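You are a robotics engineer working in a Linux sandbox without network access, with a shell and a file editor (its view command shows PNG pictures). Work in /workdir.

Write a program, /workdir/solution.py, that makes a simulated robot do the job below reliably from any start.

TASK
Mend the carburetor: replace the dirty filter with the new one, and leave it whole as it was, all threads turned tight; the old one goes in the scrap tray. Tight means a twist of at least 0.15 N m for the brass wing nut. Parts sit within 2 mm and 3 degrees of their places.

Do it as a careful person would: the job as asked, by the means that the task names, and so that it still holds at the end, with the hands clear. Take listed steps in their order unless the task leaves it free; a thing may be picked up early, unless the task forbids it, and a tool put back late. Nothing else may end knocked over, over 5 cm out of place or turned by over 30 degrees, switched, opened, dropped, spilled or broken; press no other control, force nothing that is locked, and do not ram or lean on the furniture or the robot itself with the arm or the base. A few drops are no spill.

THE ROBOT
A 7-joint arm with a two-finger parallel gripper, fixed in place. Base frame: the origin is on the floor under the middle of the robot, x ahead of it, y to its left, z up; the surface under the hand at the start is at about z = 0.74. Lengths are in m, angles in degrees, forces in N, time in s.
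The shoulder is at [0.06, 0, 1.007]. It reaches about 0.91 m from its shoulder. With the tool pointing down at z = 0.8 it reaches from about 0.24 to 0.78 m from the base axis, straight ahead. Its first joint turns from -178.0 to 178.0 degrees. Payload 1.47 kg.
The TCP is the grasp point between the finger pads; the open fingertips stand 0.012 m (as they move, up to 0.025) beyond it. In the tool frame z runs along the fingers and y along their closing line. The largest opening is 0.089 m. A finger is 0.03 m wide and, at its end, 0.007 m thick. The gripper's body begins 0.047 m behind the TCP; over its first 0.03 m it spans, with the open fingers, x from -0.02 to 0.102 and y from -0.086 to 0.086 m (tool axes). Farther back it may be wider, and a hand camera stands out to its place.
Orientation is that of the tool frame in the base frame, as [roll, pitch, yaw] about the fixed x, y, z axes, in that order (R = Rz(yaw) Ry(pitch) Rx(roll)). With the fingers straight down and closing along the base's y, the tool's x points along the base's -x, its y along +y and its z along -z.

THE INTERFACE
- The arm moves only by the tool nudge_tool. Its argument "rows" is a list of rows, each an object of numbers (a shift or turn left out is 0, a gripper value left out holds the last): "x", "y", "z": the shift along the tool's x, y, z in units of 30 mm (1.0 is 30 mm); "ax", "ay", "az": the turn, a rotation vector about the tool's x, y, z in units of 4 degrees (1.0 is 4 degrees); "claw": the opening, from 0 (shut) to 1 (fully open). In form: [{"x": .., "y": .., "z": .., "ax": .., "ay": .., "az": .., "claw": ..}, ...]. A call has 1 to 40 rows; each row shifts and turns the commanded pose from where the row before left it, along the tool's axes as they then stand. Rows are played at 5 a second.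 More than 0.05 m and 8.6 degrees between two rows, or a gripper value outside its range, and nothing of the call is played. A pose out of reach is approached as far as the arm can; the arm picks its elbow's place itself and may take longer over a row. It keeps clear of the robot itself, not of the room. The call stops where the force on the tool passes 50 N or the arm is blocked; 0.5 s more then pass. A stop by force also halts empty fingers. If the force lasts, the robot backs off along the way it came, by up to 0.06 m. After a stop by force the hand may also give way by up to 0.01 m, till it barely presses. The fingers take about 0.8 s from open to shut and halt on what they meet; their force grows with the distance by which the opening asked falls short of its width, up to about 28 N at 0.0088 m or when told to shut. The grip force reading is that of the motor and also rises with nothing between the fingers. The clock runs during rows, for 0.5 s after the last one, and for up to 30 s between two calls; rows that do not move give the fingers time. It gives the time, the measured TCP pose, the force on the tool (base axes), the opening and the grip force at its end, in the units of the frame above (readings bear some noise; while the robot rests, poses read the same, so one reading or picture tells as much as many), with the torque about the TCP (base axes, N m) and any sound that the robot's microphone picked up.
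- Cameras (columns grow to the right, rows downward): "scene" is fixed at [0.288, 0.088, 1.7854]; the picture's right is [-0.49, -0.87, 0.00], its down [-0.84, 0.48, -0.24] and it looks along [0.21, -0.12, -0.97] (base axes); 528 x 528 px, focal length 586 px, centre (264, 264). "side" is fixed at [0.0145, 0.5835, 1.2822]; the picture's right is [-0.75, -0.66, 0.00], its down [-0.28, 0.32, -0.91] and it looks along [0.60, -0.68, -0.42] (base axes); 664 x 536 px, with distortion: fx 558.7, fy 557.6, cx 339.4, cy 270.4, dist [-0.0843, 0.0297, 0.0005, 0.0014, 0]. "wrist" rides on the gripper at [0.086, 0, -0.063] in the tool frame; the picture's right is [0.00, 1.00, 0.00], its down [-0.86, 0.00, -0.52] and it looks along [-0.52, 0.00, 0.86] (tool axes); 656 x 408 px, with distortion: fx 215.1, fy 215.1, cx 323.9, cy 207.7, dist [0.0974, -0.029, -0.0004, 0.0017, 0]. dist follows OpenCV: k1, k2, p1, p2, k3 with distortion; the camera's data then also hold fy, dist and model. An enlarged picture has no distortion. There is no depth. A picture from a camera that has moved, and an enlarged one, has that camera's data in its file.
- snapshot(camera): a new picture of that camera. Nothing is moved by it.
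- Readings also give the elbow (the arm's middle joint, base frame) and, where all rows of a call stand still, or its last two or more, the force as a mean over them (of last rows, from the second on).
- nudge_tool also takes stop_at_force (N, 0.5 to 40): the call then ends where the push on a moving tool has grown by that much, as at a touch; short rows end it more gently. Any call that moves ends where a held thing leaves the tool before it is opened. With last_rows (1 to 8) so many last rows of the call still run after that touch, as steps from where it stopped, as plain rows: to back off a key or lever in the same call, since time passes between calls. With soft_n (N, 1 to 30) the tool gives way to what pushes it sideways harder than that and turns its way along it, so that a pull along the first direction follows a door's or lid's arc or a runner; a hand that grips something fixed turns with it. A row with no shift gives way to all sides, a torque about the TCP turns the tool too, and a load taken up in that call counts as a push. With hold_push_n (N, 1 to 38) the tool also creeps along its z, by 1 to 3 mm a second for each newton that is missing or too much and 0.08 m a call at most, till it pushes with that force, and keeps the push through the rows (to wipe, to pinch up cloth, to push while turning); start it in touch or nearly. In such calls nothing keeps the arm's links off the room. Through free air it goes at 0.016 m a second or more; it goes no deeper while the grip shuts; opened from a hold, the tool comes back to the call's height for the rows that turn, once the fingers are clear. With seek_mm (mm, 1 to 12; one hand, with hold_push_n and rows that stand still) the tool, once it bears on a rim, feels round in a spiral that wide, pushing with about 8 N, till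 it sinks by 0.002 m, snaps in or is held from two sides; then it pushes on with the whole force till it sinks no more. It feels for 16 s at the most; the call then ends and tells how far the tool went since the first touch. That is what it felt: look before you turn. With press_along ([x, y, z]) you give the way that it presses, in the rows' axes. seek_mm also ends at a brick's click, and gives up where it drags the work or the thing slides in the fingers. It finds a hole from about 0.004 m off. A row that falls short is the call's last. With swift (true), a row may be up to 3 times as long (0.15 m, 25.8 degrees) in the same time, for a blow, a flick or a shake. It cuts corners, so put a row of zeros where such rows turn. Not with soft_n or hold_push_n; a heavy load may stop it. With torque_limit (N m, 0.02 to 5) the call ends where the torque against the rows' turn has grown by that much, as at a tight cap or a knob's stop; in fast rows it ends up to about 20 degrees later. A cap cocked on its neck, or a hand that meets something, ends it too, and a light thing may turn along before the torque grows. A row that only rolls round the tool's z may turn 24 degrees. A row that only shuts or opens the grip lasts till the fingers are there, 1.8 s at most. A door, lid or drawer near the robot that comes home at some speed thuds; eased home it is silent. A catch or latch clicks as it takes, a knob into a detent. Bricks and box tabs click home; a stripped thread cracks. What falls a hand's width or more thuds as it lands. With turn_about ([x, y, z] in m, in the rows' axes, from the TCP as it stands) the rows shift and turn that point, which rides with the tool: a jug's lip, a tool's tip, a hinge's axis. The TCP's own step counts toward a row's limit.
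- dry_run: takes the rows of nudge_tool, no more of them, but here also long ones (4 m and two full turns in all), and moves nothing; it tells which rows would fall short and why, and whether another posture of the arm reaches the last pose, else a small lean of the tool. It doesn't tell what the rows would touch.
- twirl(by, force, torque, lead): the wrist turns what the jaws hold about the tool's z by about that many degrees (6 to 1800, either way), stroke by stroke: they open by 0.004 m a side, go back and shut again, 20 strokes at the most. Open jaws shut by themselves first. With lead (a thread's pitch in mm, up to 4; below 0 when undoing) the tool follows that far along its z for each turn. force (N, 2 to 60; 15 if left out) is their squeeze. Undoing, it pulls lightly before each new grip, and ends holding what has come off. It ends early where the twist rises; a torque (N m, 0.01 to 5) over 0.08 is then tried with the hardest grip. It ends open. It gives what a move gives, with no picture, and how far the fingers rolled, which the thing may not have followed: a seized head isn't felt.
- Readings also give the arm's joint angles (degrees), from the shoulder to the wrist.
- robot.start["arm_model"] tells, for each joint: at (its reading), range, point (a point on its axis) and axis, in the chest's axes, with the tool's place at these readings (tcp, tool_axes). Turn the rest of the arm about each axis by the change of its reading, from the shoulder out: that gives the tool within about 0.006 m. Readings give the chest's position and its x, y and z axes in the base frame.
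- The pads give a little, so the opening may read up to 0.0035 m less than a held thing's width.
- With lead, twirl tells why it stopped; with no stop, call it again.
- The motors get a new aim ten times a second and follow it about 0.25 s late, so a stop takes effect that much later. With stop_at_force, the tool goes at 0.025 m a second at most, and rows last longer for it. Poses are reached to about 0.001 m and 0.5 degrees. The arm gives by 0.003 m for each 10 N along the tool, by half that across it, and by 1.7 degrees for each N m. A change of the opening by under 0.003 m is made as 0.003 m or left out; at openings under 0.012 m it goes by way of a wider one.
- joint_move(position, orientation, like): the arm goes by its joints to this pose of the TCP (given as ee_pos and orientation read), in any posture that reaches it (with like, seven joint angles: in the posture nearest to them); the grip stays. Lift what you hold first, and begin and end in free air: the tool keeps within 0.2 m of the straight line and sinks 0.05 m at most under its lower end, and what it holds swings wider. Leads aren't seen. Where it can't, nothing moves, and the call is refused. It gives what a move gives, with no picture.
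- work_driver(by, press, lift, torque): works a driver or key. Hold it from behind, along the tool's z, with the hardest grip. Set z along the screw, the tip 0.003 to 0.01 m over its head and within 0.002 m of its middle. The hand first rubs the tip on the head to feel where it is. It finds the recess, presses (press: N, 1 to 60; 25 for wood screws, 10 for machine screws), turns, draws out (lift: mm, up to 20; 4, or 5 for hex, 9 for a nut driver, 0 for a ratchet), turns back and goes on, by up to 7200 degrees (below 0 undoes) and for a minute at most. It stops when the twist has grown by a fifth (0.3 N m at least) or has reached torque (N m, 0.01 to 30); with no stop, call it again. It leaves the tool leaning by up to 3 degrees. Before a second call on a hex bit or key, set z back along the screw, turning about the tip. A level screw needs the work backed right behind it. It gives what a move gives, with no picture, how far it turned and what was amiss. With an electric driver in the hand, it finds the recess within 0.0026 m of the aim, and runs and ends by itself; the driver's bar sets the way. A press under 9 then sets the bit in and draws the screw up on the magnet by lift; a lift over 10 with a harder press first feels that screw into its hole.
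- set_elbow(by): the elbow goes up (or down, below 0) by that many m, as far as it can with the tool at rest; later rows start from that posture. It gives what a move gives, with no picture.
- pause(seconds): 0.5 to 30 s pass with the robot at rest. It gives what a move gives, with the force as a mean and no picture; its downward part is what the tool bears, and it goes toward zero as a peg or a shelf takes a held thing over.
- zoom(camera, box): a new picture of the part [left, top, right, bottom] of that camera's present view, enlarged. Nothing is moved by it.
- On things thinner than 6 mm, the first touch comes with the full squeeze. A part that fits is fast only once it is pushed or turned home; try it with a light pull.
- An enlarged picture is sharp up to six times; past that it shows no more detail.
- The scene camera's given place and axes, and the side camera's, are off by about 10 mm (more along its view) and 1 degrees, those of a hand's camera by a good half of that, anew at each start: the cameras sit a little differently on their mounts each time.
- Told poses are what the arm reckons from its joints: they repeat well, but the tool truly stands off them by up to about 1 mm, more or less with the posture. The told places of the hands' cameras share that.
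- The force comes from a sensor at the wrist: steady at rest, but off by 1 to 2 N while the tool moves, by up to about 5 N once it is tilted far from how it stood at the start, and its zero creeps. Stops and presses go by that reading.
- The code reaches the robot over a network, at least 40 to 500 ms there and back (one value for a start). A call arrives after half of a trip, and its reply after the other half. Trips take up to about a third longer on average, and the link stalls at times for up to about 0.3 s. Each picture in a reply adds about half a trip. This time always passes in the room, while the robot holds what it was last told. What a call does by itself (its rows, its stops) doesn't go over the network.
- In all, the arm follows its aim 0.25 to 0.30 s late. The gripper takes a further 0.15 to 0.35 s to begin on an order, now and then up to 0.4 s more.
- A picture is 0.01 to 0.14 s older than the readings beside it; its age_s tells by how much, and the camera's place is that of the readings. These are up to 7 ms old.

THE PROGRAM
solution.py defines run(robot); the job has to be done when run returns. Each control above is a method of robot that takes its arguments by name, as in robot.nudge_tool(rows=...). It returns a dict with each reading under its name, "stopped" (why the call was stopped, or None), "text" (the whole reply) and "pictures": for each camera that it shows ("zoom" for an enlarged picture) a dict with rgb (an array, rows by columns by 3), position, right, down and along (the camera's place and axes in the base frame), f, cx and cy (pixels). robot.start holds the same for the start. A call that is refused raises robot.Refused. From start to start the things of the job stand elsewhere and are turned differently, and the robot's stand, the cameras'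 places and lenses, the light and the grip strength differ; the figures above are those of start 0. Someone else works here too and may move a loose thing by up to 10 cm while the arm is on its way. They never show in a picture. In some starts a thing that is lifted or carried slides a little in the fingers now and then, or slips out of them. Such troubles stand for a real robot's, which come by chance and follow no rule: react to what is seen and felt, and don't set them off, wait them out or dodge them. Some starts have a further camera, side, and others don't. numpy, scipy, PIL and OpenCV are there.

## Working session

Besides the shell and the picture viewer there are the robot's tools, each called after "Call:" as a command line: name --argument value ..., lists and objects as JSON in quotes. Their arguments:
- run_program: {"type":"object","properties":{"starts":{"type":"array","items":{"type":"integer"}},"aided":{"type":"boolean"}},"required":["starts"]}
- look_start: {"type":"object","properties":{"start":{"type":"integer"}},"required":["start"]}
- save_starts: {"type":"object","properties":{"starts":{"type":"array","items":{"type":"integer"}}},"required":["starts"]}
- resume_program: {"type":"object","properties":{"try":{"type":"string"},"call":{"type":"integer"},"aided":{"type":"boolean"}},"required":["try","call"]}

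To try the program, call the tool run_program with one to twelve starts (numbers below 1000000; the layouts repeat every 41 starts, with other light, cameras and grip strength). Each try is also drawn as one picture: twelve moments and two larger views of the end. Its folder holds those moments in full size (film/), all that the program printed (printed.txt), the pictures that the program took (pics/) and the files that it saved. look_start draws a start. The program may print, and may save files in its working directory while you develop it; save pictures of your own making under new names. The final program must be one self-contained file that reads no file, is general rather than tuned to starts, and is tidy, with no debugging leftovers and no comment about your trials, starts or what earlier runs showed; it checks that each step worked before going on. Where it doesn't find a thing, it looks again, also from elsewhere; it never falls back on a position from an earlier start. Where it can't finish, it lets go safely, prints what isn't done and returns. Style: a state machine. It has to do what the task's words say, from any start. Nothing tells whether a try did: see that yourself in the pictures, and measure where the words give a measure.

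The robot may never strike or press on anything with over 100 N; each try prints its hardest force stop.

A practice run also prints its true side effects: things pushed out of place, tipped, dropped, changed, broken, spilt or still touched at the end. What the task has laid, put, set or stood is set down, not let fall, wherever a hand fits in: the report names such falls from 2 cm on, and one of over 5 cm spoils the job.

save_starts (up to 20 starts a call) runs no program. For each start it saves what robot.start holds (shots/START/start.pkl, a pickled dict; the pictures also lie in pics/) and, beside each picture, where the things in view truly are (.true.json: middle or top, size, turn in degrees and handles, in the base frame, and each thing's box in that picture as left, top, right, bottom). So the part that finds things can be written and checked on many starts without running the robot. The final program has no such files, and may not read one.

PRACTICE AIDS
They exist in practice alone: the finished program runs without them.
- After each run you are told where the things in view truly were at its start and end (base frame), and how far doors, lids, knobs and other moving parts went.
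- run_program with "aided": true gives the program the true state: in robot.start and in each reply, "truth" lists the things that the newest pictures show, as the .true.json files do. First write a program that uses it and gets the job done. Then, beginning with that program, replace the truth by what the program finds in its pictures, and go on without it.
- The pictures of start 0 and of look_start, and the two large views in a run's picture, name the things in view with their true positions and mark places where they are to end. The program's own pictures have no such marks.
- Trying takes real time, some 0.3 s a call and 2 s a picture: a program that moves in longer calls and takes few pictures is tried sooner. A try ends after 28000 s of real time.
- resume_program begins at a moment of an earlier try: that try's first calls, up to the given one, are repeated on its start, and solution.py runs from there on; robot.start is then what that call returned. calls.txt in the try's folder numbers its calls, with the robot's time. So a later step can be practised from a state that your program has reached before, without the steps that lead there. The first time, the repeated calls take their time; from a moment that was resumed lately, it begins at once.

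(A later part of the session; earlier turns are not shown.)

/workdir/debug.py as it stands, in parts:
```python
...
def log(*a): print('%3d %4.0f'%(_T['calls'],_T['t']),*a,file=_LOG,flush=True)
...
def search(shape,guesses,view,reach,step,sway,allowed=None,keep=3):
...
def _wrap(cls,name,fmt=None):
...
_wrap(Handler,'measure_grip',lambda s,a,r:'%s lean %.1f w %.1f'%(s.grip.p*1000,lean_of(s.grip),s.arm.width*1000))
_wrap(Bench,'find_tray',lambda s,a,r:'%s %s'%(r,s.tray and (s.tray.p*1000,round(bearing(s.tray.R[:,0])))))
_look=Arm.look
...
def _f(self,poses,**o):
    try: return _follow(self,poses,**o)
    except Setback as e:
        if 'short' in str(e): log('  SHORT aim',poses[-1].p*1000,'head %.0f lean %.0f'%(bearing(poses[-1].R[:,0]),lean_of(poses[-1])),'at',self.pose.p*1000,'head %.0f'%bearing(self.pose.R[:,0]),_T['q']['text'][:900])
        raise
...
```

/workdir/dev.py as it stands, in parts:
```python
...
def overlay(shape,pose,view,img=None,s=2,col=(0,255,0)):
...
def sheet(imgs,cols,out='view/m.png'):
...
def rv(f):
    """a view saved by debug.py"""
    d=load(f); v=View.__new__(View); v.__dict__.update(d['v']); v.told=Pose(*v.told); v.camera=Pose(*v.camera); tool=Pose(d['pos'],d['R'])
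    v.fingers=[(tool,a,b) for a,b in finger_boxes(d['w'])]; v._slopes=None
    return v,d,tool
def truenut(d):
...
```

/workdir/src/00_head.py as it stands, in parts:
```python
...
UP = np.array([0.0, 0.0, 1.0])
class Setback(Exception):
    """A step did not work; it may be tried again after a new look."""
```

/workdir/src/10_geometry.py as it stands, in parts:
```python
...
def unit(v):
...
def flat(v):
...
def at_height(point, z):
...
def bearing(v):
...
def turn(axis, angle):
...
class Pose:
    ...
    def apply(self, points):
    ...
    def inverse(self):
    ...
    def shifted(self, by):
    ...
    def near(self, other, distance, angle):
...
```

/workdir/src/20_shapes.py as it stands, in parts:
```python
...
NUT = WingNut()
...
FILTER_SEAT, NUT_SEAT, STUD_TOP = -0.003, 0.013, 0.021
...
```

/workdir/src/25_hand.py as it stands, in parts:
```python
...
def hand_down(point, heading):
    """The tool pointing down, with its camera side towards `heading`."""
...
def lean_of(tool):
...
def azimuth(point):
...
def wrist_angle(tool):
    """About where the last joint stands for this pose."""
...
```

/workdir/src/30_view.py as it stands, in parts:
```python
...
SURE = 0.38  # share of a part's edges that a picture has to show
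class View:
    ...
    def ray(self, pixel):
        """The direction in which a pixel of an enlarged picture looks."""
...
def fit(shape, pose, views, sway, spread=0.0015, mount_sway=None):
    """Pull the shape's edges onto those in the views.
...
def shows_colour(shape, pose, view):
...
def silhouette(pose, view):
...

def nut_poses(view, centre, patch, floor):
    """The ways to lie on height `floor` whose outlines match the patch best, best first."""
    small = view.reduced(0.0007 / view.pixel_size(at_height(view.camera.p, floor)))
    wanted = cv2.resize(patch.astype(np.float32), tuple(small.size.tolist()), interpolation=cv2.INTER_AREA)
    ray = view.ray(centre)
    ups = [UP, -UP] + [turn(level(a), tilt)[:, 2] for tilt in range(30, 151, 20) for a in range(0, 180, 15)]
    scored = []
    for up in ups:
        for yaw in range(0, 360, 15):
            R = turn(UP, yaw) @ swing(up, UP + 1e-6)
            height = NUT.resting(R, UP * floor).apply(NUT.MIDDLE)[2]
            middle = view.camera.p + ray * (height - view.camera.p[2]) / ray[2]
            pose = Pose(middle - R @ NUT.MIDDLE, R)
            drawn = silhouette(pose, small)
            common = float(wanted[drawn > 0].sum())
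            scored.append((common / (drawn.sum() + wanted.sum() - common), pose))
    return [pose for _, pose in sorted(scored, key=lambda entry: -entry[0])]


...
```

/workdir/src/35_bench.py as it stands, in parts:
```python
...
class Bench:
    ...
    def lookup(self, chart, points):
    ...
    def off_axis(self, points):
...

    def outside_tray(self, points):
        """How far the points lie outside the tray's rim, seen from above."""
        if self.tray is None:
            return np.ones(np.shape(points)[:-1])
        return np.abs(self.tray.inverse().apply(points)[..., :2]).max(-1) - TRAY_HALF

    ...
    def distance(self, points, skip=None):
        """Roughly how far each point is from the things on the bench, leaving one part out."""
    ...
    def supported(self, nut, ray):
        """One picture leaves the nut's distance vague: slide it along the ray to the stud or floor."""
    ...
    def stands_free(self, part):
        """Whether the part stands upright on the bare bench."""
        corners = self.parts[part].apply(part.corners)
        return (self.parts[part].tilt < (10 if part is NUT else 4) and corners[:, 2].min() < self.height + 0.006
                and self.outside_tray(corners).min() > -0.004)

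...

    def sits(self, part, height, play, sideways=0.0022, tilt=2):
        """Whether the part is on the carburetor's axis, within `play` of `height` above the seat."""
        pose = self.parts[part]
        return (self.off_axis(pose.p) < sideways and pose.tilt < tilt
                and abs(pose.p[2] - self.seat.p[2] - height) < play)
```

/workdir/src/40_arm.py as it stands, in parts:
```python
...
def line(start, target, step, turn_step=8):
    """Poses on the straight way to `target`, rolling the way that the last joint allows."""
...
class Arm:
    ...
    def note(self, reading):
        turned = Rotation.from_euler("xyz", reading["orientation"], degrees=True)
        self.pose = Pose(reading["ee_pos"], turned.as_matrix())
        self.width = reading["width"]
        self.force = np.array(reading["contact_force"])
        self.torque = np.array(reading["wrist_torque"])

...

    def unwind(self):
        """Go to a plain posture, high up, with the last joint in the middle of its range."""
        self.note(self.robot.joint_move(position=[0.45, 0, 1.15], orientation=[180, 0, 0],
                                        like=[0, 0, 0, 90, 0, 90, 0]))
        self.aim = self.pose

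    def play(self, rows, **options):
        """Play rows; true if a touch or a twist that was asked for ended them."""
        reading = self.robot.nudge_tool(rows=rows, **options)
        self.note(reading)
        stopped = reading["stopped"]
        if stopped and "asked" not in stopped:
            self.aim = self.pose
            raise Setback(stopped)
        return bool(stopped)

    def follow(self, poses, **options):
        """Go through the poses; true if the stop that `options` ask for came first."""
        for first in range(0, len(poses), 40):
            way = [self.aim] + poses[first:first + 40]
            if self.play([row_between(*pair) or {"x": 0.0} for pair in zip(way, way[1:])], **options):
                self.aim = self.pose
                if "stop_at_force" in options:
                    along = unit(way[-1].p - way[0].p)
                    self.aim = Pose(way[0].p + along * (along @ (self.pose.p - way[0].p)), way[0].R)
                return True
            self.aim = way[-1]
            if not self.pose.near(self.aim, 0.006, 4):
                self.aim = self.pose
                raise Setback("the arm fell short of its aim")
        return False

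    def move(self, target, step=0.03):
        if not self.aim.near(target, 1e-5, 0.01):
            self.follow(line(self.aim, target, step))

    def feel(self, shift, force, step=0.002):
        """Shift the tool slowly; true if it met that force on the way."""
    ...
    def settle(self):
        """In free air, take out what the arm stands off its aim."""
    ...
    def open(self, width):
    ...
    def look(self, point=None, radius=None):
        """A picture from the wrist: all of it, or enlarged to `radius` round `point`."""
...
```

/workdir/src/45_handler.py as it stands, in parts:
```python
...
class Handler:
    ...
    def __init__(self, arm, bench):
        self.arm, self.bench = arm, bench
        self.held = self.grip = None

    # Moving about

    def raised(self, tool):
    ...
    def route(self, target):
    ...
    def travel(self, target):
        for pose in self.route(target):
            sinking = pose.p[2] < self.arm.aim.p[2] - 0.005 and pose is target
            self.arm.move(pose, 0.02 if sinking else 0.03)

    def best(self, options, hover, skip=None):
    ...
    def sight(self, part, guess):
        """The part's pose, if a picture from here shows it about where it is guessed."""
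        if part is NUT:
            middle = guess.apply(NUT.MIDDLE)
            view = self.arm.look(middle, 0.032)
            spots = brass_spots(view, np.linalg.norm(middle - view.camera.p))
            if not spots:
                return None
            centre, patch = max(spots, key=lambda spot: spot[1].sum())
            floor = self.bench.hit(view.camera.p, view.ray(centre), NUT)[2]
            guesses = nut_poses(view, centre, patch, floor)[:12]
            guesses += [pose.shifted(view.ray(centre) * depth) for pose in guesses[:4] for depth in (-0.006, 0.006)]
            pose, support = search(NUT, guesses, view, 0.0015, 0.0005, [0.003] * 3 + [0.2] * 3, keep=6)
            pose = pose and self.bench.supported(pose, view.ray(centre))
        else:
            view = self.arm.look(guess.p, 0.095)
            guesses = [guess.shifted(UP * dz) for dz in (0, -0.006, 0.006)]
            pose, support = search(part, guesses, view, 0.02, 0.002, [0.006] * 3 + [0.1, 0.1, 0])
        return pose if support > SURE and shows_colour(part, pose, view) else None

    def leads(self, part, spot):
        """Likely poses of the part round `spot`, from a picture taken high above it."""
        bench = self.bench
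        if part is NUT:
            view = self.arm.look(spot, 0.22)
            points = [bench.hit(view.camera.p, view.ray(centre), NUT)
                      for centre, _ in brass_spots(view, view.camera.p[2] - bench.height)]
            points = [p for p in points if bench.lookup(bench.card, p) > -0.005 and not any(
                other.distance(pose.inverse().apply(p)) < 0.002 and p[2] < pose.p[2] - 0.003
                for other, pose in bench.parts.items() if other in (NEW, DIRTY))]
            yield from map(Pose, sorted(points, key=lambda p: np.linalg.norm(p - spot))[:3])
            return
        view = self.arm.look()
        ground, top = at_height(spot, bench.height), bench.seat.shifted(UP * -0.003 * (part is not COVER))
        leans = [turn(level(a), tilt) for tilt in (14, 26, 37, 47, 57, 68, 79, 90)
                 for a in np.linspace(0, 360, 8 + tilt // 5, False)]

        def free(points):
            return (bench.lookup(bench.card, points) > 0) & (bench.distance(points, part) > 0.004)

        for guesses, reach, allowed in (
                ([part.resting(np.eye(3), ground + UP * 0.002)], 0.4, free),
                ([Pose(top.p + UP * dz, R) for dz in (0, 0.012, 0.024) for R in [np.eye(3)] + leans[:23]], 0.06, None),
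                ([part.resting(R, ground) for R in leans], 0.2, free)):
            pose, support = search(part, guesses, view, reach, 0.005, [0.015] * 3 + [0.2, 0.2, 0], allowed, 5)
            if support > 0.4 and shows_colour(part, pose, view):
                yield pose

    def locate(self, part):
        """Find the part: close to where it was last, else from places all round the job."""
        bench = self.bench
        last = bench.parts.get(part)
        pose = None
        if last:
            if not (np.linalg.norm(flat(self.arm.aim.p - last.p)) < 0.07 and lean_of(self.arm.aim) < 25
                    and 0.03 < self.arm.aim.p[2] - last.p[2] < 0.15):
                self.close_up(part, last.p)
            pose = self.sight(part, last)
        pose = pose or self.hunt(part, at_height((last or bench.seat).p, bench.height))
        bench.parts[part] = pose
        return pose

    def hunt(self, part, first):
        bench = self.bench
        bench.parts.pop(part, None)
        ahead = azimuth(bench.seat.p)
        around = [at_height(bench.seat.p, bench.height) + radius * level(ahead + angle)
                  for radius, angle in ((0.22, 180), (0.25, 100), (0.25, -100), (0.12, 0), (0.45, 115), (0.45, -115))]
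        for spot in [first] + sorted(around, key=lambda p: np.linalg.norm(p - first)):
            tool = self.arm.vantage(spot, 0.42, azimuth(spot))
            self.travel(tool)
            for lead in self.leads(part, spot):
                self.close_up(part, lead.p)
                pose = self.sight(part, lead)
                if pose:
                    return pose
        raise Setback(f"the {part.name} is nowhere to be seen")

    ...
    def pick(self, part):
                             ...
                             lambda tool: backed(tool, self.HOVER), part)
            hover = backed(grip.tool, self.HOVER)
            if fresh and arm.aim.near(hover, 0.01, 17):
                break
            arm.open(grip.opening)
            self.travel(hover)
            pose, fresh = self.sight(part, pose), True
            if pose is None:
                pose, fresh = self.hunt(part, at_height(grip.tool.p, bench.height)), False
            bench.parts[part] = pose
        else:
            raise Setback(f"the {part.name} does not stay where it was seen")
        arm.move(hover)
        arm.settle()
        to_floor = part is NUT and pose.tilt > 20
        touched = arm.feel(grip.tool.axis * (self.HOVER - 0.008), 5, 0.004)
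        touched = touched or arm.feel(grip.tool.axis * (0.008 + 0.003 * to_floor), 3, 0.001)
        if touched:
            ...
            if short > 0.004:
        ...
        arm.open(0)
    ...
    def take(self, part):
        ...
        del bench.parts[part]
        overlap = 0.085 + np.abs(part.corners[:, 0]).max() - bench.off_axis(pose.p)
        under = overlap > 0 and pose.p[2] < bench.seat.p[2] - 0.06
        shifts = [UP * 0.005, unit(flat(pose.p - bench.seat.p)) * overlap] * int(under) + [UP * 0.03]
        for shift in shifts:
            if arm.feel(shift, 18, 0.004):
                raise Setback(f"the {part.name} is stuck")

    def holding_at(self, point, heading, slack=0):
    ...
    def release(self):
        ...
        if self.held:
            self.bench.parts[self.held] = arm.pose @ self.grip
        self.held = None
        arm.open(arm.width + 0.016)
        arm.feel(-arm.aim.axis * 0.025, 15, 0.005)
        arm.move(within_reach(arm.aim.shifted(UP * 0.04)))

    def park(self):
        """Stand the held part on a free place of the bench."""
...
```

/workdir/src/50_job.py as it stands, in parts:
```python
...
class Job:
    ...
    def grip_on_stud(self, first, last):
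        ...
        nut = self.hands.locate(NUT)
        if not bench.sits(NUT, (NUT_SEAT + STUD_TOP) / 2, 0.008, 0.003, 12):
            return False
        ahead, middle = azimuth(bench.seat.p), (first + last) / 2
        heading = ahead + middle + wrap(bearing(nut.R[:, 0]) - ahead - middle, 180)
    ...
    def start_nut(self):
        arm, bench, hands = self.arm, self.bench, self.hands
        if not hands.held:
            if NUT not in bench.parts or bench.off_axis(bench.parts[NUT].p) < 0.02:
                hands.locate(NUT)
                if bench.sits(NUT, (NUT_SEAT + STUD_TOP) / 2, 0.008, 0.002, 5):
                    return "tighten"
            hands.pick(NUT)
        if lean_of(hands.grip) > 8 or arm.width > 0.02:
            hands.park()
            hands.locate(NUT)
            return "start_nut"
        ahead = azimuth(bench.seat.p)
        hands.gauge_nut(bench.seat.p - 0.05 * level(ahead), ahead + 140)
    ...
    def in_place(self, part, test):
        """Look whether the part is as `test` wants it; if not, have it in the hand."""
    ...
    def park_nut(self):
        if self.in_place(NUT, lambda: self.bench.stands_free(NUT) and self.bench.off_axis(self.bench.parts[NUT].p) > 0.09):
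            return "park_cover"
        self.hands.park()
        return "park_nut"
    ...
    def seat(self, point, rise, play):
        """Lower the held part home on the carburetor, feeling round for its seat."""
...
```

View /workdir/view/m.png

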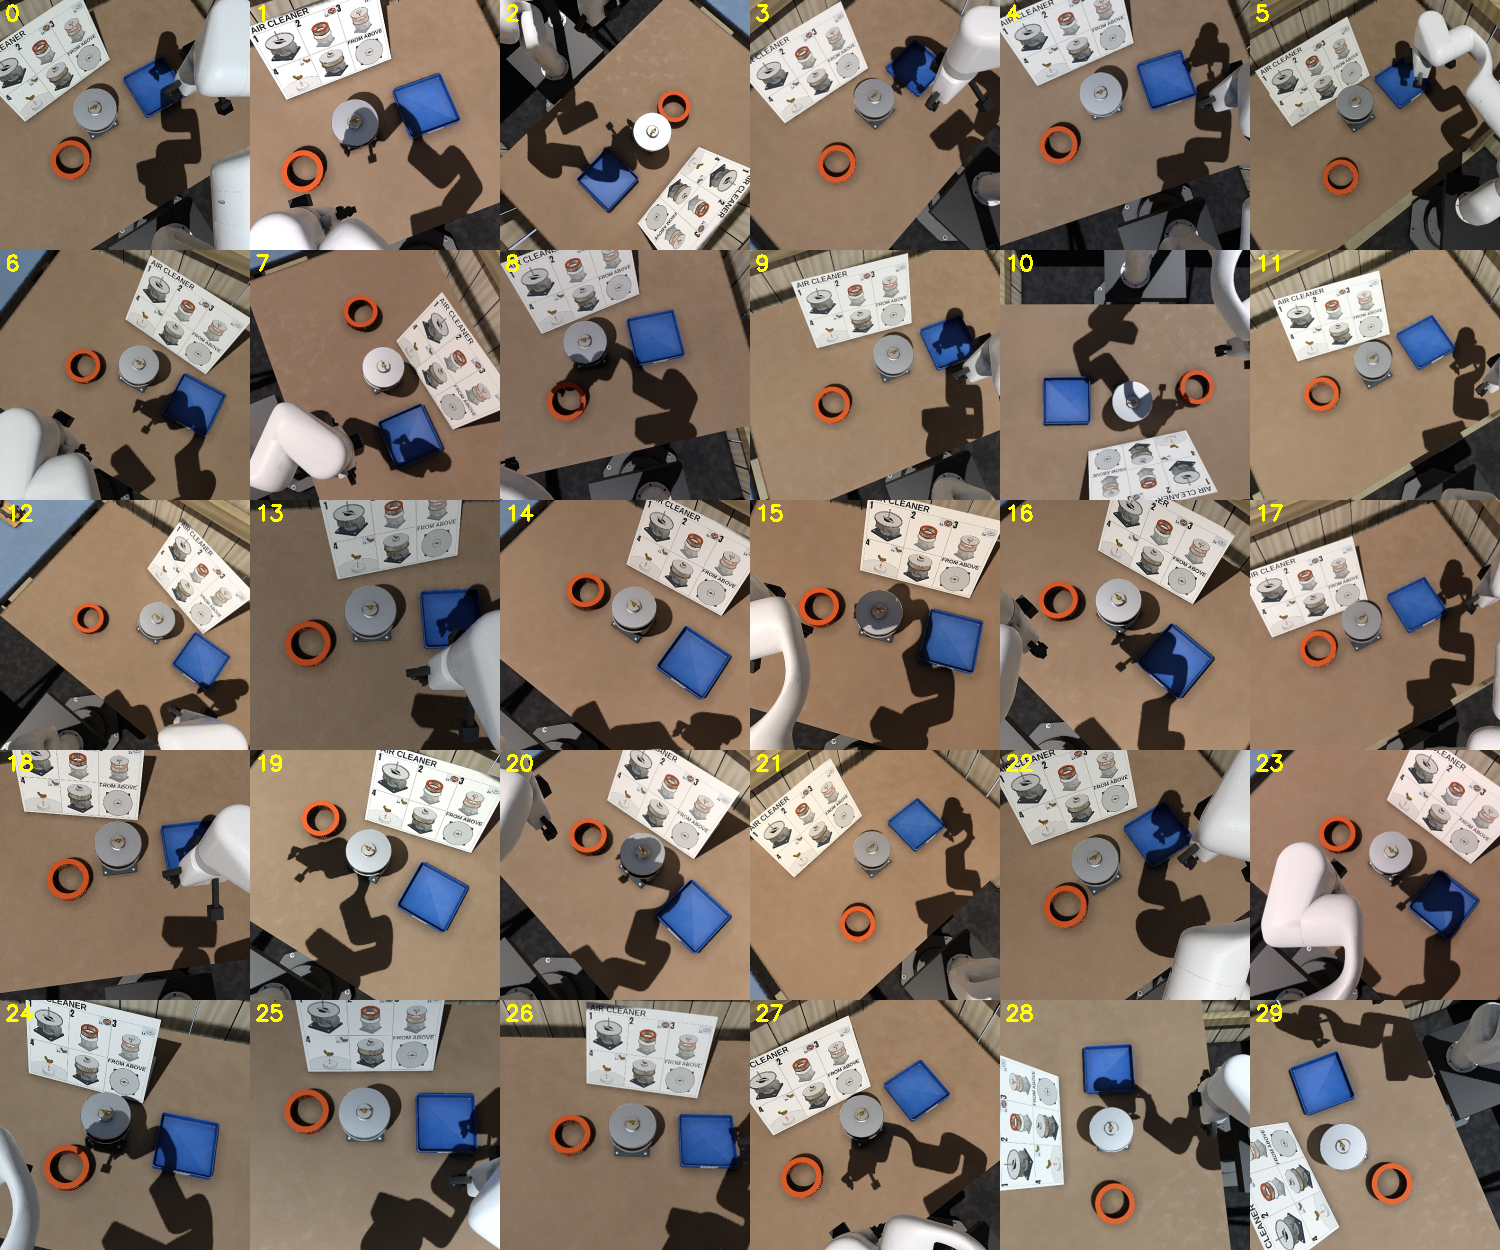

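```bash
cd /workdir && cat > ed.py <<'EOF'
def sub(f,a,b,n=1):
    s=open(f).read(); assert s.count(a)>=1,(f,a); open(f,'w').write(s.replace(a,b) if n==0 else s.replace(a,b,n))
G='src/10_geometry.py'; S='src/20_shapes.py'; HD='src/25_hand.py'; V='src/30_view.py'; B='src/35_bench.py'; A='src/40_arm.py'; H='src/45_handler.py'; J='src/50_job.py'
EOF
python3 - <<'EOF'
from ed import *
sub(A,"""        self.width = reading["width"]
""","""        self.width = reading["width"]
        self.joints = np.array(reading["joint angles"])
""")
sub(A,'''    def unwind(self):
        """Go to a plain posture, high up, with the last joint in the middle of its range."""
        self.note(self.robot.joint_move(position=[0.45, 0, 1.15], orientation=[180, 0, 0],
                                        like=[0, 0, 0, 90, 0, 90, 0]))
        self.aim = self.pose
''','''    def jump(self, target, like):
        angles = Rotation.from_matrix(target.R).as_euler("xyz", degrees=True)
        self.note(self.robot.joint_move(position=target.p.tolist(), orientation=angles.tolist(),
                                        like=[float(angle) for angle in like]))
        self.aim = target if self.pose.near(target, 0.003, 1.5) else self.pose

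    def unwind(self):
        """Go to a plain posture, high up, with the last joint in the middle of its range."""
        self.jump(hand_down([0.45, 0, 1.15], 0), [0, 0, 0, 90, 0, 90, 0])

    def square_up(self):
        """The elbow drifts sideways as the wrist rolls; in free air, bring it back by steps."""
        for _ in range(4):
            if abs(self.joints[2]) < 25 or lean_of(self.aim) > 35:
                break
            plain = self.joints * [0, 1, 0, 1, 0, 1, 0]
            plain[[0, 6]] = azimuth(self.aim.p), wrist_angle(self.aim)
            self.jump(self.aim, self.joints + (plain - self.joints) * min(1, 40 / abs(self.joints[2])))
''')
sub(A,'''        stopped = reading["stopped"]
        if stopped and "asked" not in stopped:
            self.aim = self.pose
            raise Setback(stopped)
        return bool(stopped)
''','''        stopped = reading["stopped"]
        if "out of reach" in reading["text"] or (stopped and "asked" not in stopped):
            self.aim = self.pose
            raise Setback((stopped or "a pose is out of reach").split(";")[0])
        return bool(stopped)
''')
sub(A,'''            self.aim = way[-1]
            if not self.pose.near(self.aim, 0.006, 4):
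                self.aim = self.pose
                raise Setback("the arm fell short of its aim")
        return False

    def move(self, target, step=0.03):
        if not self.aim.near(target, 1e-5, 0.01):
            self.follow(line(self.aim, target, step))
''','''            self.aim = way[-1] if self.pose.near(way[-1], 0.004, 2.5) else self.pose
        return False

    def move(self, target, step=0.03):
        for _ in range(3):
            if self.aim.near(target, 1e-5, 0.01):
                return
            self.follow(line(self.aim, target, step))
        if not self.aim.near(target, 1e-5, 0.01):
            raise Setback("the arm does not get to its aim")
''')
sub(H,'''        for pose in self.route(target):
            sinking = pose.p[2] < self.arm.aim.p[2] - 0.005 and pose is target
            self.arm.move(pose, 0.02 if sinking else 0.03)
''','''        *above, target = self.route(target)
        for pose in above:
            self.arm.move(pose)
            self.arm.square_up()
        self.arm.move(target, 0.02 if target.p[2] < self.arm.aim.p[2] - 0.005 else 0.03)
''')
# nut sighting: overlap with the brass patch instead of the colour of its top
sub(V,'''def nut_poses(view, centre, patch, floor):''','''def overlap(pose, view, patch):
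    """How well the nut's outline in this pose covers the patch, from 0 to 1."""
    drawn = silhouette(pose, view)
    common = float(patch[drawn > 0].sum())
    return common / (float(drawn.sum()) + float(patch.sum()) - common)


def nut_poses(view, centre, patch, floor):''')
sub(V,'''            drawn = silhouette(pose, small)
            common = float(wanted[drawn > 0].sum())
            scored.append((common / (drawn.sum() + wanted.sum() - common), pose))
''','''            scored.append((overlap(pose, small, wanted), pose))
''')
sub(H,'''            pose = pose and self.bench.supported(pose, view.ray(centre))
        else:
            view = self.arm.look(guess.p, 0.095)
            guesses = [guess.shifted(UP * dz) for dz in (0, -0.006, 0.006)]
            pose, support = search(part, guesses, view, 0.02, 0.002, [0.006] * 3 + [0.1, 0.1, 0])
        return pose if support > SURE and shows_colour(part, pose, view) else None
''','''            if support < SURE or overlap(pose, view, patch) < 0.3:
                return None
            return self.bench.supported(pose, view.ray(centre))
        view = self.arm.look(guess.p, 0.095)
        guesses = [guess.shifted(UP * dz) for dz in (0, -0.006, 0.006)]
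        pose, support = search(part, guesses, view, 0.02, 0.002, [0.006] * 3 + [0.1, 0.1, 0])
        return pose if support > SURE and shows_colour(part, pose, view) else None
''')
sub(H,"points = [p for p in points if bench.lookup(bench.card, p) > -0.005 and not any(","points = [p for p in points if bench.in_bounds(p) and not any(")
sub(H,"return (bench.lookup(bench.card, points) > 0) & (bench.distance(points, part) > 0.004)","return bench.in_bounds(points) & (bench.distance(points, part) > 0.004)")
sub(B,'''    def outside_tray(self, points):''','''    def in_bounds(self, points):
        """Whether the points are near the job, where no wall or card is in the hand's way."""
        return (self.off_axis(points) < 0.43) & (self.lookup(self.card, points) > -0.005)

    def outside_tray(self, points):''')
sub(B,'''    def sits(self, part''','''    def nut_on_stud(self):
        middle = self.parts[NUT].apply(NUT.MIDDLE)
        return self.off_axis(middle) < 0.004 and middle[2] > self.seat.p[2] + NUT_SEAT

    def sits(self, part''')
sub(H,"((0.22, 180), (0.25, 100), (0.25, -100), (0.12, 0), (0.45, 115), (0.45, -115))]","((0.22, 180), (0.25, 100), (0.25, -100), (0.12, 40), (0.12, -40))]")
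sub(H,'''        self.held = self.grip = None

''','''        self.held = self.grip = None
        self.lost_at = bench.seat.p

''')
sub(H,'''        pose = pose or self.hunt(part, at_height((last or bench.seat).p, bench.height))
        bench.parts[part] = pose
        return pose

    def hunt(self, part, first):
        bench = self.bench
        bench.parts.pop(part, None)
''','''        bench.parts[part] = pose or self.hunt(part, last.p if last else self.lost_at)
        return bench.parts[part]

    def hunt(self, part, first):
        bench = self.bench
        bench.parts.pop(part, None)
        first = at_height(first, bench.height)
''')
sub(H,"pose, fresh = self.hunt(part, at_height(grip.tool.p, bench.height)), False","pose, fresh = self.hunt(part, grip.tool.p), False")
sub(H,'''        arm.move(hover)
        arm.settle()
        to_floor''','''        if part is NUT and bench.nut_on_stud():
            raise Setback("the wing nut is on its stud")
        arm.move(hover)
        arm.settle()
        to_floor''')
sub(H,'''        overlap = 0.085 + np.abs(part.corners[:, 0]).max() - bench.off_axis(pose.p)
        under = overlap > 0 and pose.p[2] < bench.seat.p[2] - 0.06
        shifts = [UP * 0.005, unit(flat(pose.p - bench.seat.p)) * overlap] * int(under) + [UP * 0.03]
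        for shift in shifts:
            if arm.feel(shift, 18, 0.004):
                raise Setback(f"the {part.name} is stuck")
''','''        covered = 0.085 + np.abs(part.corners[:, 0]).max() - bench.off_axis(pose.p)
        under = covered > 0 and pose.p[2] < bench.seat.p[2] - 0.06
        start = arm.aim
        for shift in [UP * 0.005, unit(flat(pose.p - bench.seat.p)) * covered] * int(under) + [UP * 0.03]:
            if arm.feel(shift, 18, 0.004):
                arm.feel(start.p - arm.aim.p, 8)
                self.release()
                raise Setback(f"the {part.name} is stuck")
''')
sub(H,'''            self.bench.parts[self.held] = arm.pose @ self.grip
            self.held = None
        if self.held:
            arm.feel(UP * 0.02, 18, 0.004)
        else:
            self.release()''','''            self.held, self.lost_at = None, (arm.pose @ self.grip).p
        if self.held:
            arm.feel(UP * 0.02, 18, 0.004)
        else:
            self.release()
        arm.aim = arm.pose''')
sub(J,'''        if not bench.sits(NUT, (NUT_SEAT + STUD_TOP) / 2, 0.008, 0.003, 12):
            return False
''','''        if not bench.nut_on_stud():
            return False
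''')
sub(J,'''        if not hands.held:
            if NUT not in bench.parts or bench.off_axis(bench.parts[NUT].p) < 0.02:
                hands.locate(NUT)
                if bench.sits(NUT, (NUT_SEAT + STUD_TOP) / 2, 0.008, 0.002, 5):
                    return "tighten"
            hands.pick(NUT)
        if lean_of(hands.grip) > 8 or arm.width > 0.02:
            hands.park()
            hands.locate(NUT)
            return "start_nut"
''','''        if self.in_place(NUT, bench.nut_on_stud):
            return "tighten"
        if lean_of(hands.grip) > 8 or arm.width > 0.02:
            hands.park()
            return "start_nut"
''')
sub(J,'''        if self.in_place(NUT, lambda: self.bench.stands_free(NUT) and self.bench.off_axis(self.bench.parts[NUT].p) > 0.09):
            return "park_cover"
''','''        bench = self.bench
        if self.in_place(NUT, lambda: bench.nut_on_stud() or bench.stands_free(NUT)):
            return "unscrew" if bench.nut_on_stud() else "park_cover"
''')
sub(B,'''                and self.outside_tray(corners).min() > -0.004)''','''                and self.outside_tray(corners).min() > -0.004 and self.off_axis(corners).min() > 0.075)''')
sub('debug.py',"""_wrap(Bench,'find_tray'""","""_overlap=overlap
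def overlap(pose,view,patch):
    r=_overlap(pose,view,patch)
    if patch.dtype==bool: log('    overlap %.2f'%r)
    return r
_wrap(Arm,'jump',lambda s,a,r:'%s off %.1f'%(s.joints,np.linalg.norm(s.pose.p-a[0].p)*1000))
_wrap(Bench,'find_tray'""")
sub('debug.py',"if 'short' in str(e):","if 'reach' in str(e):")
EOF
./build.sh debug.py
```

```text
(no output)
```

Call:
run_program --starts '[0,3,5,7,9,6]' --aided true

```text
start 0: the program ran to its end; ended at 309 s after 174 calls; force stops 0; side effects: air nut is still touched; picture: runs/020_start0/film.png
truly, at the start (base frame, m): new filter middle [0.499, 0.182, 0.762], turned 104.0 degrees; air cleaner cover middle [0.59, 0.02, 0.886], turned -90.0 degrees; brass wing nut middle [0.59, 0.02, 0.905], turned -90.0 degrees; dirty filter middle [0.59, 0.02, 0.858], turned -90.0 degrees; scrap tray top [0.59, -0.24, 0.744], turned -90.0 degrees; scrap tray middle [0.59, -0.24, 0.755], turned -90.0 degrees
truly, at the end (base frame, m): new filter middle [0.499, 0.182, 0.762], turned 104.0 degrees; air cleaner cover middle [0.59, 0.02, 0.886], turned -90.0 degrees; brass wing nut middle [0.441, -0.092, 1.083], turned 168.0 degrees; dirty filter middle [0.59, 0.02, 0.858], turned -90.0 degrees; scrap tray top [0.59, -0.24, 0.744], turned -90.0 degrees; scrap tray middle [0.59, -0.24, 0.755], turned -90.0 degrees
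While putting the wing nut aside: stopped in row 7: the held thing left the tool
While putting the wing nut aside: there is no room for the hand
While putting the wing nut aside: there is no room for the hand
While putting the wing nut aside: there is no room for the hand
While putting the wing nut aside: there is no room for the hand
While putting the wing nut aside: there is no room for the hand
While putting the wing nut aside: there is no room for the hand
While putting the wing nut aside: there is no room for the hand
While putting the wing nut aside: there is no room for the hand
While putting the wing nut aside: there is no room for the hand
Also: there is no room for the hand
Also: there is no room for the hand
Also: there is no room for the hand
Stopped: there is no room for the hand. Not done: putting the wing nut aside; taking the cover off; putting the dirty filter in the scrap tray; fitting the new filter; putting the cover back; starting the wing nut on its stud; tightening the wing nut; the final check

start 3: the program ran to its end; ended at 815 s after 465 calls; force stops 0; side effects: none; picture: runs/020_start3/film.png
truly, at the start (base frame, m): new filter middle [0.538, 0.332, 0.762], turned 53.0 degrees; air cleaner cover middle [0.59, 0.07, 0.886], turned -90.0 degrees; brass wing nut middle [0.59, 0.07, 0.905], turned -90.0 degrees; dirty filter middle [0.59, 0.07, 0.858], turned -90.0 degrees; scrap tray top [0.59, -0.19, 0.744], turned -90.0 degrees
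truly, at the end (base frame, m): new filter middle [0.59, 0.07, 0.858], turned 23.0 degrees; air cleaner cover middle [0.59, 0.07, 0.886], turned -89.0 degrees; brass wing nut middle [0.59, 0.07, 0.905], turned -83.0 degrees; dirty filter middle [0.59, -0.187, 0.766], turned -134.0 degrees; scrap tray top [0.59, -0.19, 0.744], turned -90.0 degrees; scrap tray middle [0.59, -0.19, 0.755], turned -90.0 degrees
While fitting the new filter: stopped in row 6: the held thing left the tool
While fitting the new filter: stopped in row 1: the held thing left the tool
While fitting the new filter: the new filter does not show in the hand
Done: the new filter is in and the wing nut is tight (0.27 N m).

start 5: the program ran to its end; ended at 584 s after 367 calls; force stops 0; side effects: none; picture: runs/020_start5/film.png
truly, at the start (base frame, m): new filter middle [0.59, -0.044, 0.762], turned 34.0 degrees; air cleaner cover middle [0.573, -0.332, 0.886], turned -135.0 degrees; brass wing nut middle [0.573, -0.332, 0.905], turned -135.0 degrees; dirty filter middle [0.573, -0.332, 0.858], turned -135.0 degrees; scrap tray top [0.389, -0.516, 0.744], turned -135.0 degrees; scrap tray middle [0.389, -0.516, 0.755], turned -135.0 degrees
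truly, at the end (base frame, m): new filter middle [0.573, -0.333, 0.858], turned 3.0 degrees; air cleaner cover middle [0.573, -0.333, 0.886], turned -130.0 degrees; brass wing nut middle [0.452, -0.193, 0.749], turned 179.0 degrees; dirty filter middle [0.394, -0.518, 0.766], turned 164.0 degrees; scrap tray top [0.389, -0.516, 0.744], turned -135.0 degrees
While putting the cover back: stopped in row 4: the held thing left the tool
While starting the wing nut on its stud: the wing nut does not show in the hand
While starting the wing nut on its stud: the wing nut does not show in the hand
While starting the wing nut on its stud: the wing nut does not show in the hand
While starting the wing nut on its stud: the wing nut does not show in the hand
While starting the wing nut on its stud: the wing nut does not show in the hand
While starting the wing nut on its stud: the wing nut does not show in the hand
While starting the wing nut on its stud: the wing nut does not show in the hand
While starting the wing nut on its stud: the wing nut does not show in the hand
While starting the wing nut on its stud: the wing nut does not show in the hand
While starting the wing nut on its stud: the wing nut does not show in the hand
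Stopped: the wing nut does not show in the hand. Not done: starting the wing nut on its stud; tightening the wing nut; the final check

start 7: the program ran to its end; ended at 721 s after 409 calls; force stops 0; side effects: none; picture: runs/020_start7/film.png
truly, at the start (base frame, m): new filter middle [0.611, 0.394, 0.762], turned 71.0 degrees; air cleaner cover middle [0.59, 0.12, 0.886], turned -90.0 degrees; brass wing nut middle [0.59, 0.12, 0.905], turned -90.0 degrees; dirty filter middle [0.59, 0.12, 0.858], turned -90.0 degrees; scrap tray top [0.59, -0.14, 0.744], turned -90.0 degrees; scrap tray middle [0.59, -0.14, 0.755], turned -90.0 degrees
truly, at the end (base frame, m): new filter middle [0.611, 0.394, 0.762], turned 71.0 degrees; air cleaner cover middle [0.59, 0.12, 0.886], turned -90.0 degrees; brass wing nut middle [0.396, 0.145, 0.746], turned -113.0 degrees; dirty filter middle [0.59, 0.12, 0.858], turned -90.0 degrees; scrap tray top [0.59, -0.14, 0.744], turned -90.0 degrees; scrap tray middle [0.59, -0.14, 0.755], turned -90.0 degrees
While putting the wing nut aside: stopped in row 6: the held thing left the tool
While putting the wing nut aside: the wing nut is nowhere to be seen
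While putting the wing nut aside: the wing nut is nowhere to be seen
While putting the wing nut aside: the wing nut is nowhere to be seen
While putting the wing nut aside: the wing nut is nowhere to be seen
While putting the wing nut aside: the wing nut is nowhere to be seen
While putting the wing nut aside: the wing nut is nowhere to be seen
While putting the wing nut aside: the wing nut is nowhere to be seen
While putting the wing nut aside: the wing nut is nowhere to be seen
While putting the wing nut aside: the wing nut is nowhere to be seen
Stopped: the wing nut is nowhere to be seen. Not done: putting the wing nut aside; taking the cover off; putting the dirty filter in the scrap tray; fitting the new filter; putting the cover back; starting the wing nut on its stud; tightening the wing nut; the final check

start 9: the program ran to its end; ended at 706 s after 412 calls; force stops 0; side effects: none; picture: runs/020_start9/film.png
truly, at the start (base frame, m): new filter middle [0.515, 0.302, 0.762], turned -12.0 degrees; air cleaner cover middle [0.59, 0.02, 0.886], turned -90.0 degrees; brass wing nut middle [0.59, 0.02, 0.905], turned -90.0 degrees; dirty filter middle [0.59, 0.02, 0.858], turned -90.0 degrees; scrap tray top [0.59, -0.24, 0.744], turned -90.0 degrees
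truly, at the end (base frame, m): new filter middle [0.59, 0.021, 0.858], turned -42.0 degrees; air cleaner cover middle [0.591, 0.02, 0.886], turned -105.0 degrees; brass wing nut middle [0.59, 0.02, 0.905], turned 95.0 degrees; dirty filter middle [0.59, -0.237, 0.766], turned -139.0 degrees; scrap tray top [0.59, -0.24, 0.744], turned -90.0 degrees; scrap tray middle [0.59, -0.24, 0.755], turned -90.0 degrees
Done: the new filter is in and the wing nut is tight (0.31 N m).

start 6: the program ran to its end; ended at 780 s after 454 calls; force stops 0; side effects: none; picture: runs/020_start6/film.png
truly, at the start (base frame, m): new filter middle [0.552, 0.275, 0.762], turned 93.0 degrees; air cleaner cover middle [0.64, 0.07, 0.886], turned -90.0 degrees; brass wing nut middle [0.64, 0.07, 0.905], turned -90.0 degrees; dirty filter middle [0.64, 0.07, 0.858], turned -90.0 degrees; scrap tray top [0.64, -0.19, 0.744], turned -90.0 degrees
truly, at the end (base frame, m): new filter middle [0.641, 0.07, 0.858], turned 78.0 degrees; air cleaner cover middle [0.641, 0.07, 0.886], turned -91.0 degrees; brass wing nut middle [0.64, 0.07, 0.905], turned -70.0 degrees; dirty filter middle [0.639, -0.187, 0.766], turned -134.0 degrees; scrap tray top [0.64, -0.19, 0.744], turned -90.0 degrees; scrap tray middle [0.64, -0.19, 0.755], turned -90.0 degrees
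While taking the cover off: stopped in row 1: the held thing left the tool
While starting the wing nut on its stud: the wing nut does not show in the hand
Done: the new filter is in and the wing nut is tight (0.27 N m).
```

```bash
cd /workdir; sed -n '/SETBACK/,$p' runs/020_start0/log.txt | grep -v "stop " | cut -c1-160 | head -22; echo; sed -n '/SETBACK/,$p' runs/020_start7/log.txt | grep -v "stop " | cut -c1-160 | head -16; echo;  sed -n '/START_NUT/,$p' runs/020_start5/log.txt | grep -v "stop " | cut -c1-160 | head -14; grep -h jump runs/020_start*/log.txt | head -12
```

```text
132  237 !! SETBACK stopped in row 7: the held thing left the tool
132  237  recover
136  242 PARK_NUT
136  242  hunt wing nut 
141  249   search wing nut 20 0.0015 sup 0.49 [461.2 -84.1 757. ] tilt 178.3 yaw 86 | err [ 0.3 -0.3  0.5] ttilt 180 (0.3s)
141  249     overlap 0.71
141  249  pick wing nut
146  258   search wing nut 20 0.0015 sup 0.46 [460.8 -83.8 756.6] tilt 178.7 yaw 84 | err [-0.3  0.1  0.1] ttilt 180 (0.4s)
146  258     overlap 0.83
154  270   search wing nut 25 0.006 sup 0.39 [461.4 -82.7 755.5] tilt 178.7 yaw 82 | err [ 0.3  1.4 -2. ] ttilt 180 (0.5s)
154  270  measure_grip [ 0.6 -0.3  8.5] lean 178.7 w 12.7
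155  273  park
155  273 !! SETBACK there is no room for the hand
155  273  recover
157  276 PARK_NUT
157  276  park
157  276 !! SETBACK there is no room for the hand
157  276  recover
159  280 PARK_NUT
159  280  park
159  280 !! SETBACK there is no room for the hand
159  280  recover

140  281 !! SETBACK stopped in row 6: the held thing left the tool
140  281  recover
144  288 PARK_NUT
144  288  hunt wing nut 
149  295  jump [ 24.4 -18.9  -1.1 138.1  -0.2  60.9   0.4] off 0.3
151  298   search wing nut 20 0.0015 sup 0.20 [406.  140.6 756.6] tilt 111.7 yaw 20 | err [12.3  3.2  7.5] ttilt 90 (0.2s)
157  307   search wing nut 20 0.0015 sup 0.24 [407.  144.3 761. ] tilt 114.3 yaw 12 | err [14.4  6.3 11.5] ttilt 90 (0.2s)
168  322 !! SETBACK the wing nut is nowhere to be seen
168  322  recover
172  330 PARK_NUT
172  330  hunt wing nut 
177  337   search wing nut 20 0.0015 sup 0.24 [409.1 145.2 764.4] tilt 113.6 yaw 9 | err [16.4  7.2 15. ] ttilt 90 (0.2s)
183  347   search wing nut 20 0.0015 sup 0.21 [407.5 144.5 760.3] tilt 111.2 yaw 15 | err [13.9  7.1 11.3] ttilt 90 (0.3s)
194  363 !! SETBACK the wing nut is nowhere to be seen
194  363  recover
198  370 PARK_NUT

287  466 START_NUT
290  470   search wing nut 20 0.0015 sup 0.56 [ 431.2 -211.7  737.7] tilt 1.1 yaw 167 | err [-0.8  0.1 -2.8] ttilt 0 (0.3s)
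290  470     overlap 0.67
290  470  pick wing nut
295  479   search wing nut 20 0.0015 sup 0.55 [ 430.6 -212.6  738.2] tilt 0.7 yaw -13 | err [-1.3 -0.7 -2.3] ttilt 0 (0.2s)
295  479     overlap 0.90
303  491   search wing nut 25 0.006 sup 0.51 [ 429.9 -212.8  738.1] tilt 1.6 yaw -13 | err [-1.9  0.3 -2.4] ttilt 0 (0.5s)
303  491  measure_grip [ 0.1  0.5 26.2] lean 0.0 w 12.9
308  500   search wing nut 25 0.006 sup 0.21 [ 526.4 -305.8  894.9] tilt 1.3 yaw 96 | err [-3.6  0.  -0.6] ttilt 0 (0.5s)
308  500 !! SETBACK the wing nut does not show in the hand
308  500  recover
310  504 START_NUT
313  506   search wing nut 25 0.006 sup 0.21 [ 526.7 -305.3  894.1] tilt 1.4 yaw 96 | err [-3.5 -0.4 -0.4] ttilt 0 (0.6s)
313  506 !! SETBACK the wing nut does not show in the hand
  3    5  jump [ -1.2 -14.9   1.  102.3   0.2  92.7  -0.5] off 0.4
131  235  jump [   1.6   11.6    0.6  103.3    0.    64.9 -109.9] off 0.2
  3    5  jump [  0.4 -15.   -0.4 102.5   0.   92.4   0.1] off 0.5
 32   58  jump [  6.4  11.8   1.2 101.   -0.3  67.2   0.3] off 0.7
198  360  jump [33.  22.1  2.3 90.2 -0.9 67.6  0.4] off 0.5
370  618  jump [ 16.   11.7  -9.3  98.3   2.1  70.3 108.6] off 0.7
  3    5  jump [ -1.1 -15.1   0.9 102.5   0.1  92.4  -0.4] off 0.5
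207  355  jump [ -5.   12.6   0.  103.4   0.1  64.   -0.3] off 0.3
265  433  jump [-56.5 -18.    4.5 137.2   1.7  60.5  -1.5] off 0.3
  3    5  jump [  0.7 -14.7  -0.6 102.1  -0.3  92.9   0.1] off 0.7
 32   53  jump [ 6.9 22.   0.3 86.7  0.  71.2 -0.1] off 0.2
233  397  jump [31.3 18.5 -2.2 95.4  0.9 66.3 -0.6] off 0.3
```

```bash
cd /workdir && cat > t10.py <<'EOF'
from dev import *
ims=[]
for f in ('020_start0/v141','020_start0/v154','020_start7/v151','020_start7/v157','020_start5/v303','020_start5/v308'):
    v,d,tool=rv('runs/%s.pkl'%f); o=truenut(d); print(f,o['centre'],o['yaw'],o['tilt'],v.camera.p,tool.p,d['w'])
    ims.append(v.rgb)
sheet(ims,2)
EOF
python3 t10.py; ls runs/020_start7/v1[456]*; grep -B3 "does not show" runs/020_start6/log.txt runs/020_start3/log.txt | cut -c1-180
```

```text
020_start0/v141 [0.461, -0.084, 0.748] 84.0 180 [ 0.54 -0.1   0.88] [ 0.46 -0.08  0.82] 0.016
020_start0/v154 [0.461, -0.084, 0.749] 84.0 180 [ 0.45 -0.16  0.82] [ 0.46 -0.08  0.77] 0.0127
020_start7/v151 [0.396, 0.145, 0.746] -113.0 90 [0.48 0.18 0.88] [0.4  0.14 0.82] 0.016
020_start7/v157 [0.396, 0.145, 0.746] -113.0 90 [0.48 0.18 0.88] [0.4  0.15 0.82] 0.016
020_start5/v303 [0.432, -0.213, 0.749] 166.0 0 [ 0.52 -0.23  0.84] [ 0.43 -0.21  0.77] 0.0129
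020_start5/v308 [0.53, -0.306, 0.904] -74.0 0 [ 0.5  -0.22  0.99] [ 0.53 -0.31  0.92] 0.0129
runs/020_start7/v147.pkl
runs/020_start7/v151.pkl
runs/020_start7/v154.pkl
runs/020_start7/v157.pkl
runs/020_start7/v160.pkl
runs/020_start7/v162.pkl
runs/020_start7/v164.pkl
runs/020_start7/v166.pkl
runs/020_start7/v168.pkl
runs/020_start6/log.txt-326  529    stop 15: the force on the tool changed b [589.8  65.5 909.3] F [0.1, 0.2, 0.6] T 0.0
runs/020_start6/log.txt-326  529  lower [589.9  66.7 882.6] head 147 slack 0 -> -0.3 mm F [0.1 0.2 0.6]
runs/020_start6/log.txt-334  535   search wing nut 25 0.006 sup 0.21 [634.7  73.3 914.9] tilt 3.0 yaw -26 | err [-5.5  4.7  2.4] ttilt 0 (0.5s)
runs/020_start6/log.txt:334  535 !! SETBACK the wing nut does not show in the hand
--
runs/020_start3/log.txt-259  451   search new filter 5 0.012 sup 0.59 [530.7 332.8 783.7] tilt 0.2 yaw -0 | err [-1.4 -0.3 -1.8] ttilt 0 (0.3s)
runs/020_start3/log.txt-259  451  measure_grip [ -1.2 -61.    0.3] lean 0.0 w 18.8
runs/020_start3/log.txt-267  462   search new filter 5 0.012 sup 0.31 [588.6  67.1 883.4] tilt 1.1 yaw -30 | err [-0.7 -2.6  2.9] ttilt 0 (0.4s)
runs/020_start3/log.txt:267  462 !! SETBACK the new filter does not show in the hand
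```

View /workdir/view/m.png

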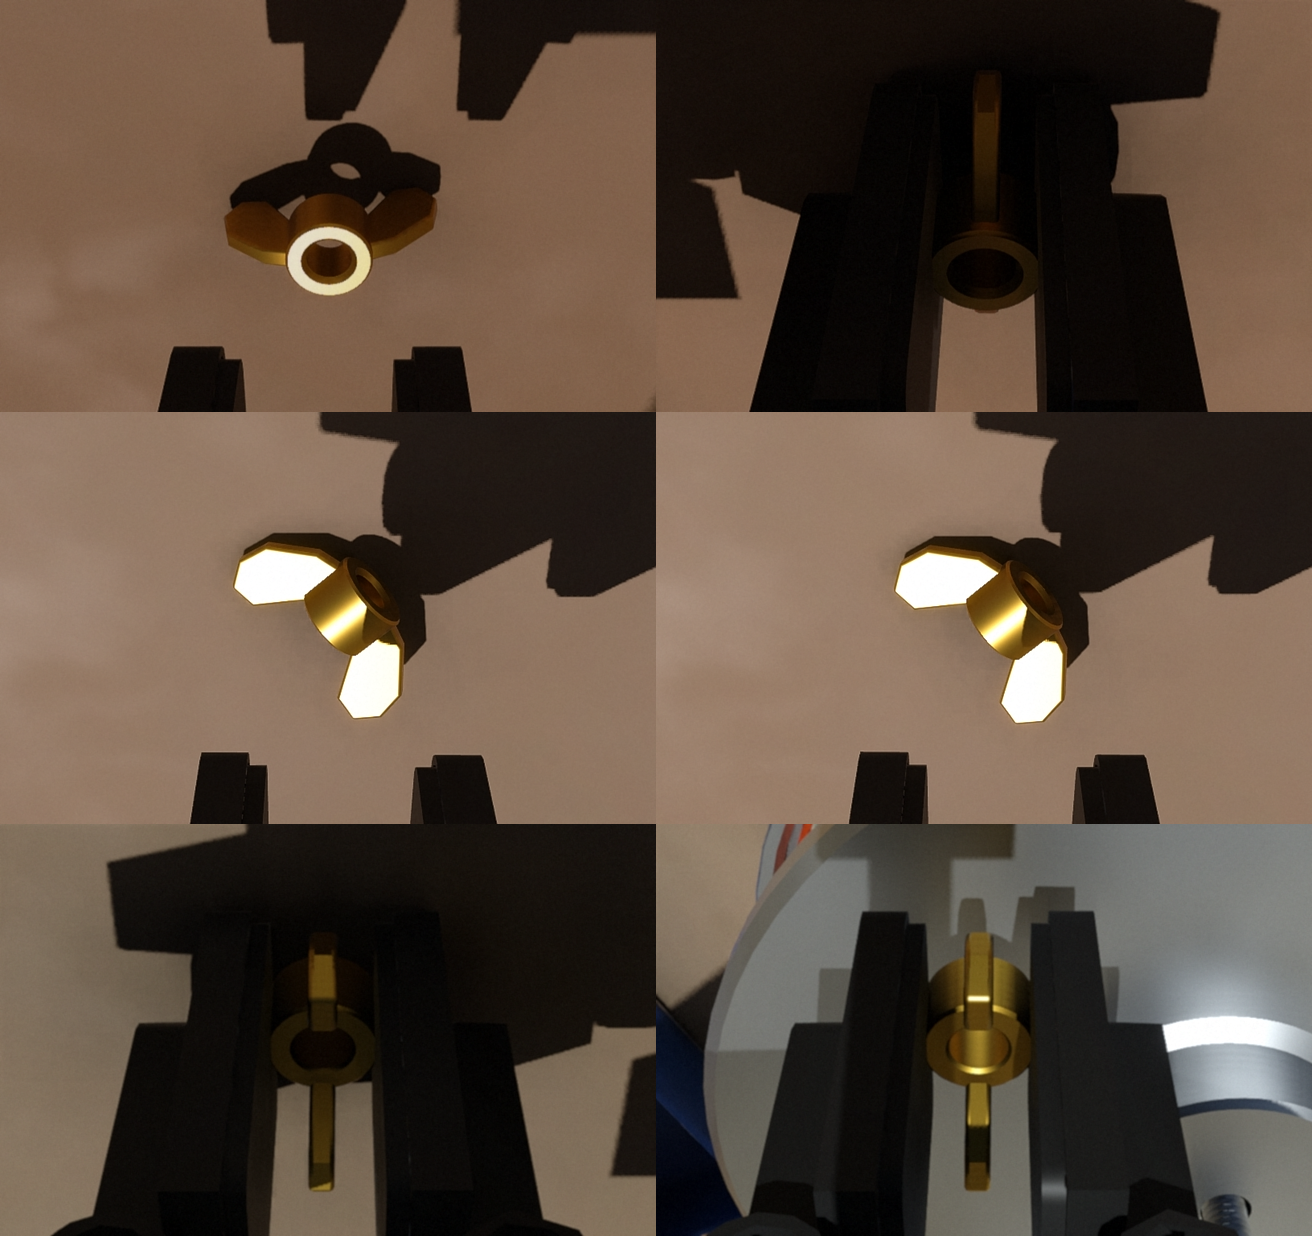

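```bash
cd /workdir && cat > t10.py <<'EOF'
from dev import *
ims=[]
for f,g in (('020_start5/v308',[0.1,0.5,26.2]),('020_start6/v334',[0,0,27])):
    v,d,tool=rv('runs/%s.pkl'%f); o=truenut(d)
    e=tool@Pose(np.array(g)/1000,turn([1,0,0],180))
    print(e.p*1000,o['centre'],bearing(e.R[:,0]),o['yaw'])
    for sp in (0.0006,0.0012):
        p,s=fit(NUT,e,[v],[0.002]*3+[0.05,0.05,0.1],sp); print(sp,(tool.inverse()@p).p*1000,s)
    ims.append(overlay(NUT,e,v,s=1.5)); ims.append(overlay(NUT,p,v,s=1.5))
sheet([i[:,250:750] for i in ims],4)
EOF
python3 t10.py
```

```text
[ 530.45 -306.06  895.2 ] [0.53, -0.306, 0.904] 106.99999999999999 -74.0
0.0006 [-0.57  0.81 26.21] 0.14673854060011096
0.0012 [-0.06 -0.96 27.23] 0.5161214041800503
[639.04  71.43 911.1 ] [0.64, 0.069, 0.921] 147.1 -33.0
0.0006 [ 0.32  1.03 26.83] 0.6162343052762104
0.0012 [ 0.32  1.03 26.83] 0.616228504613858
```

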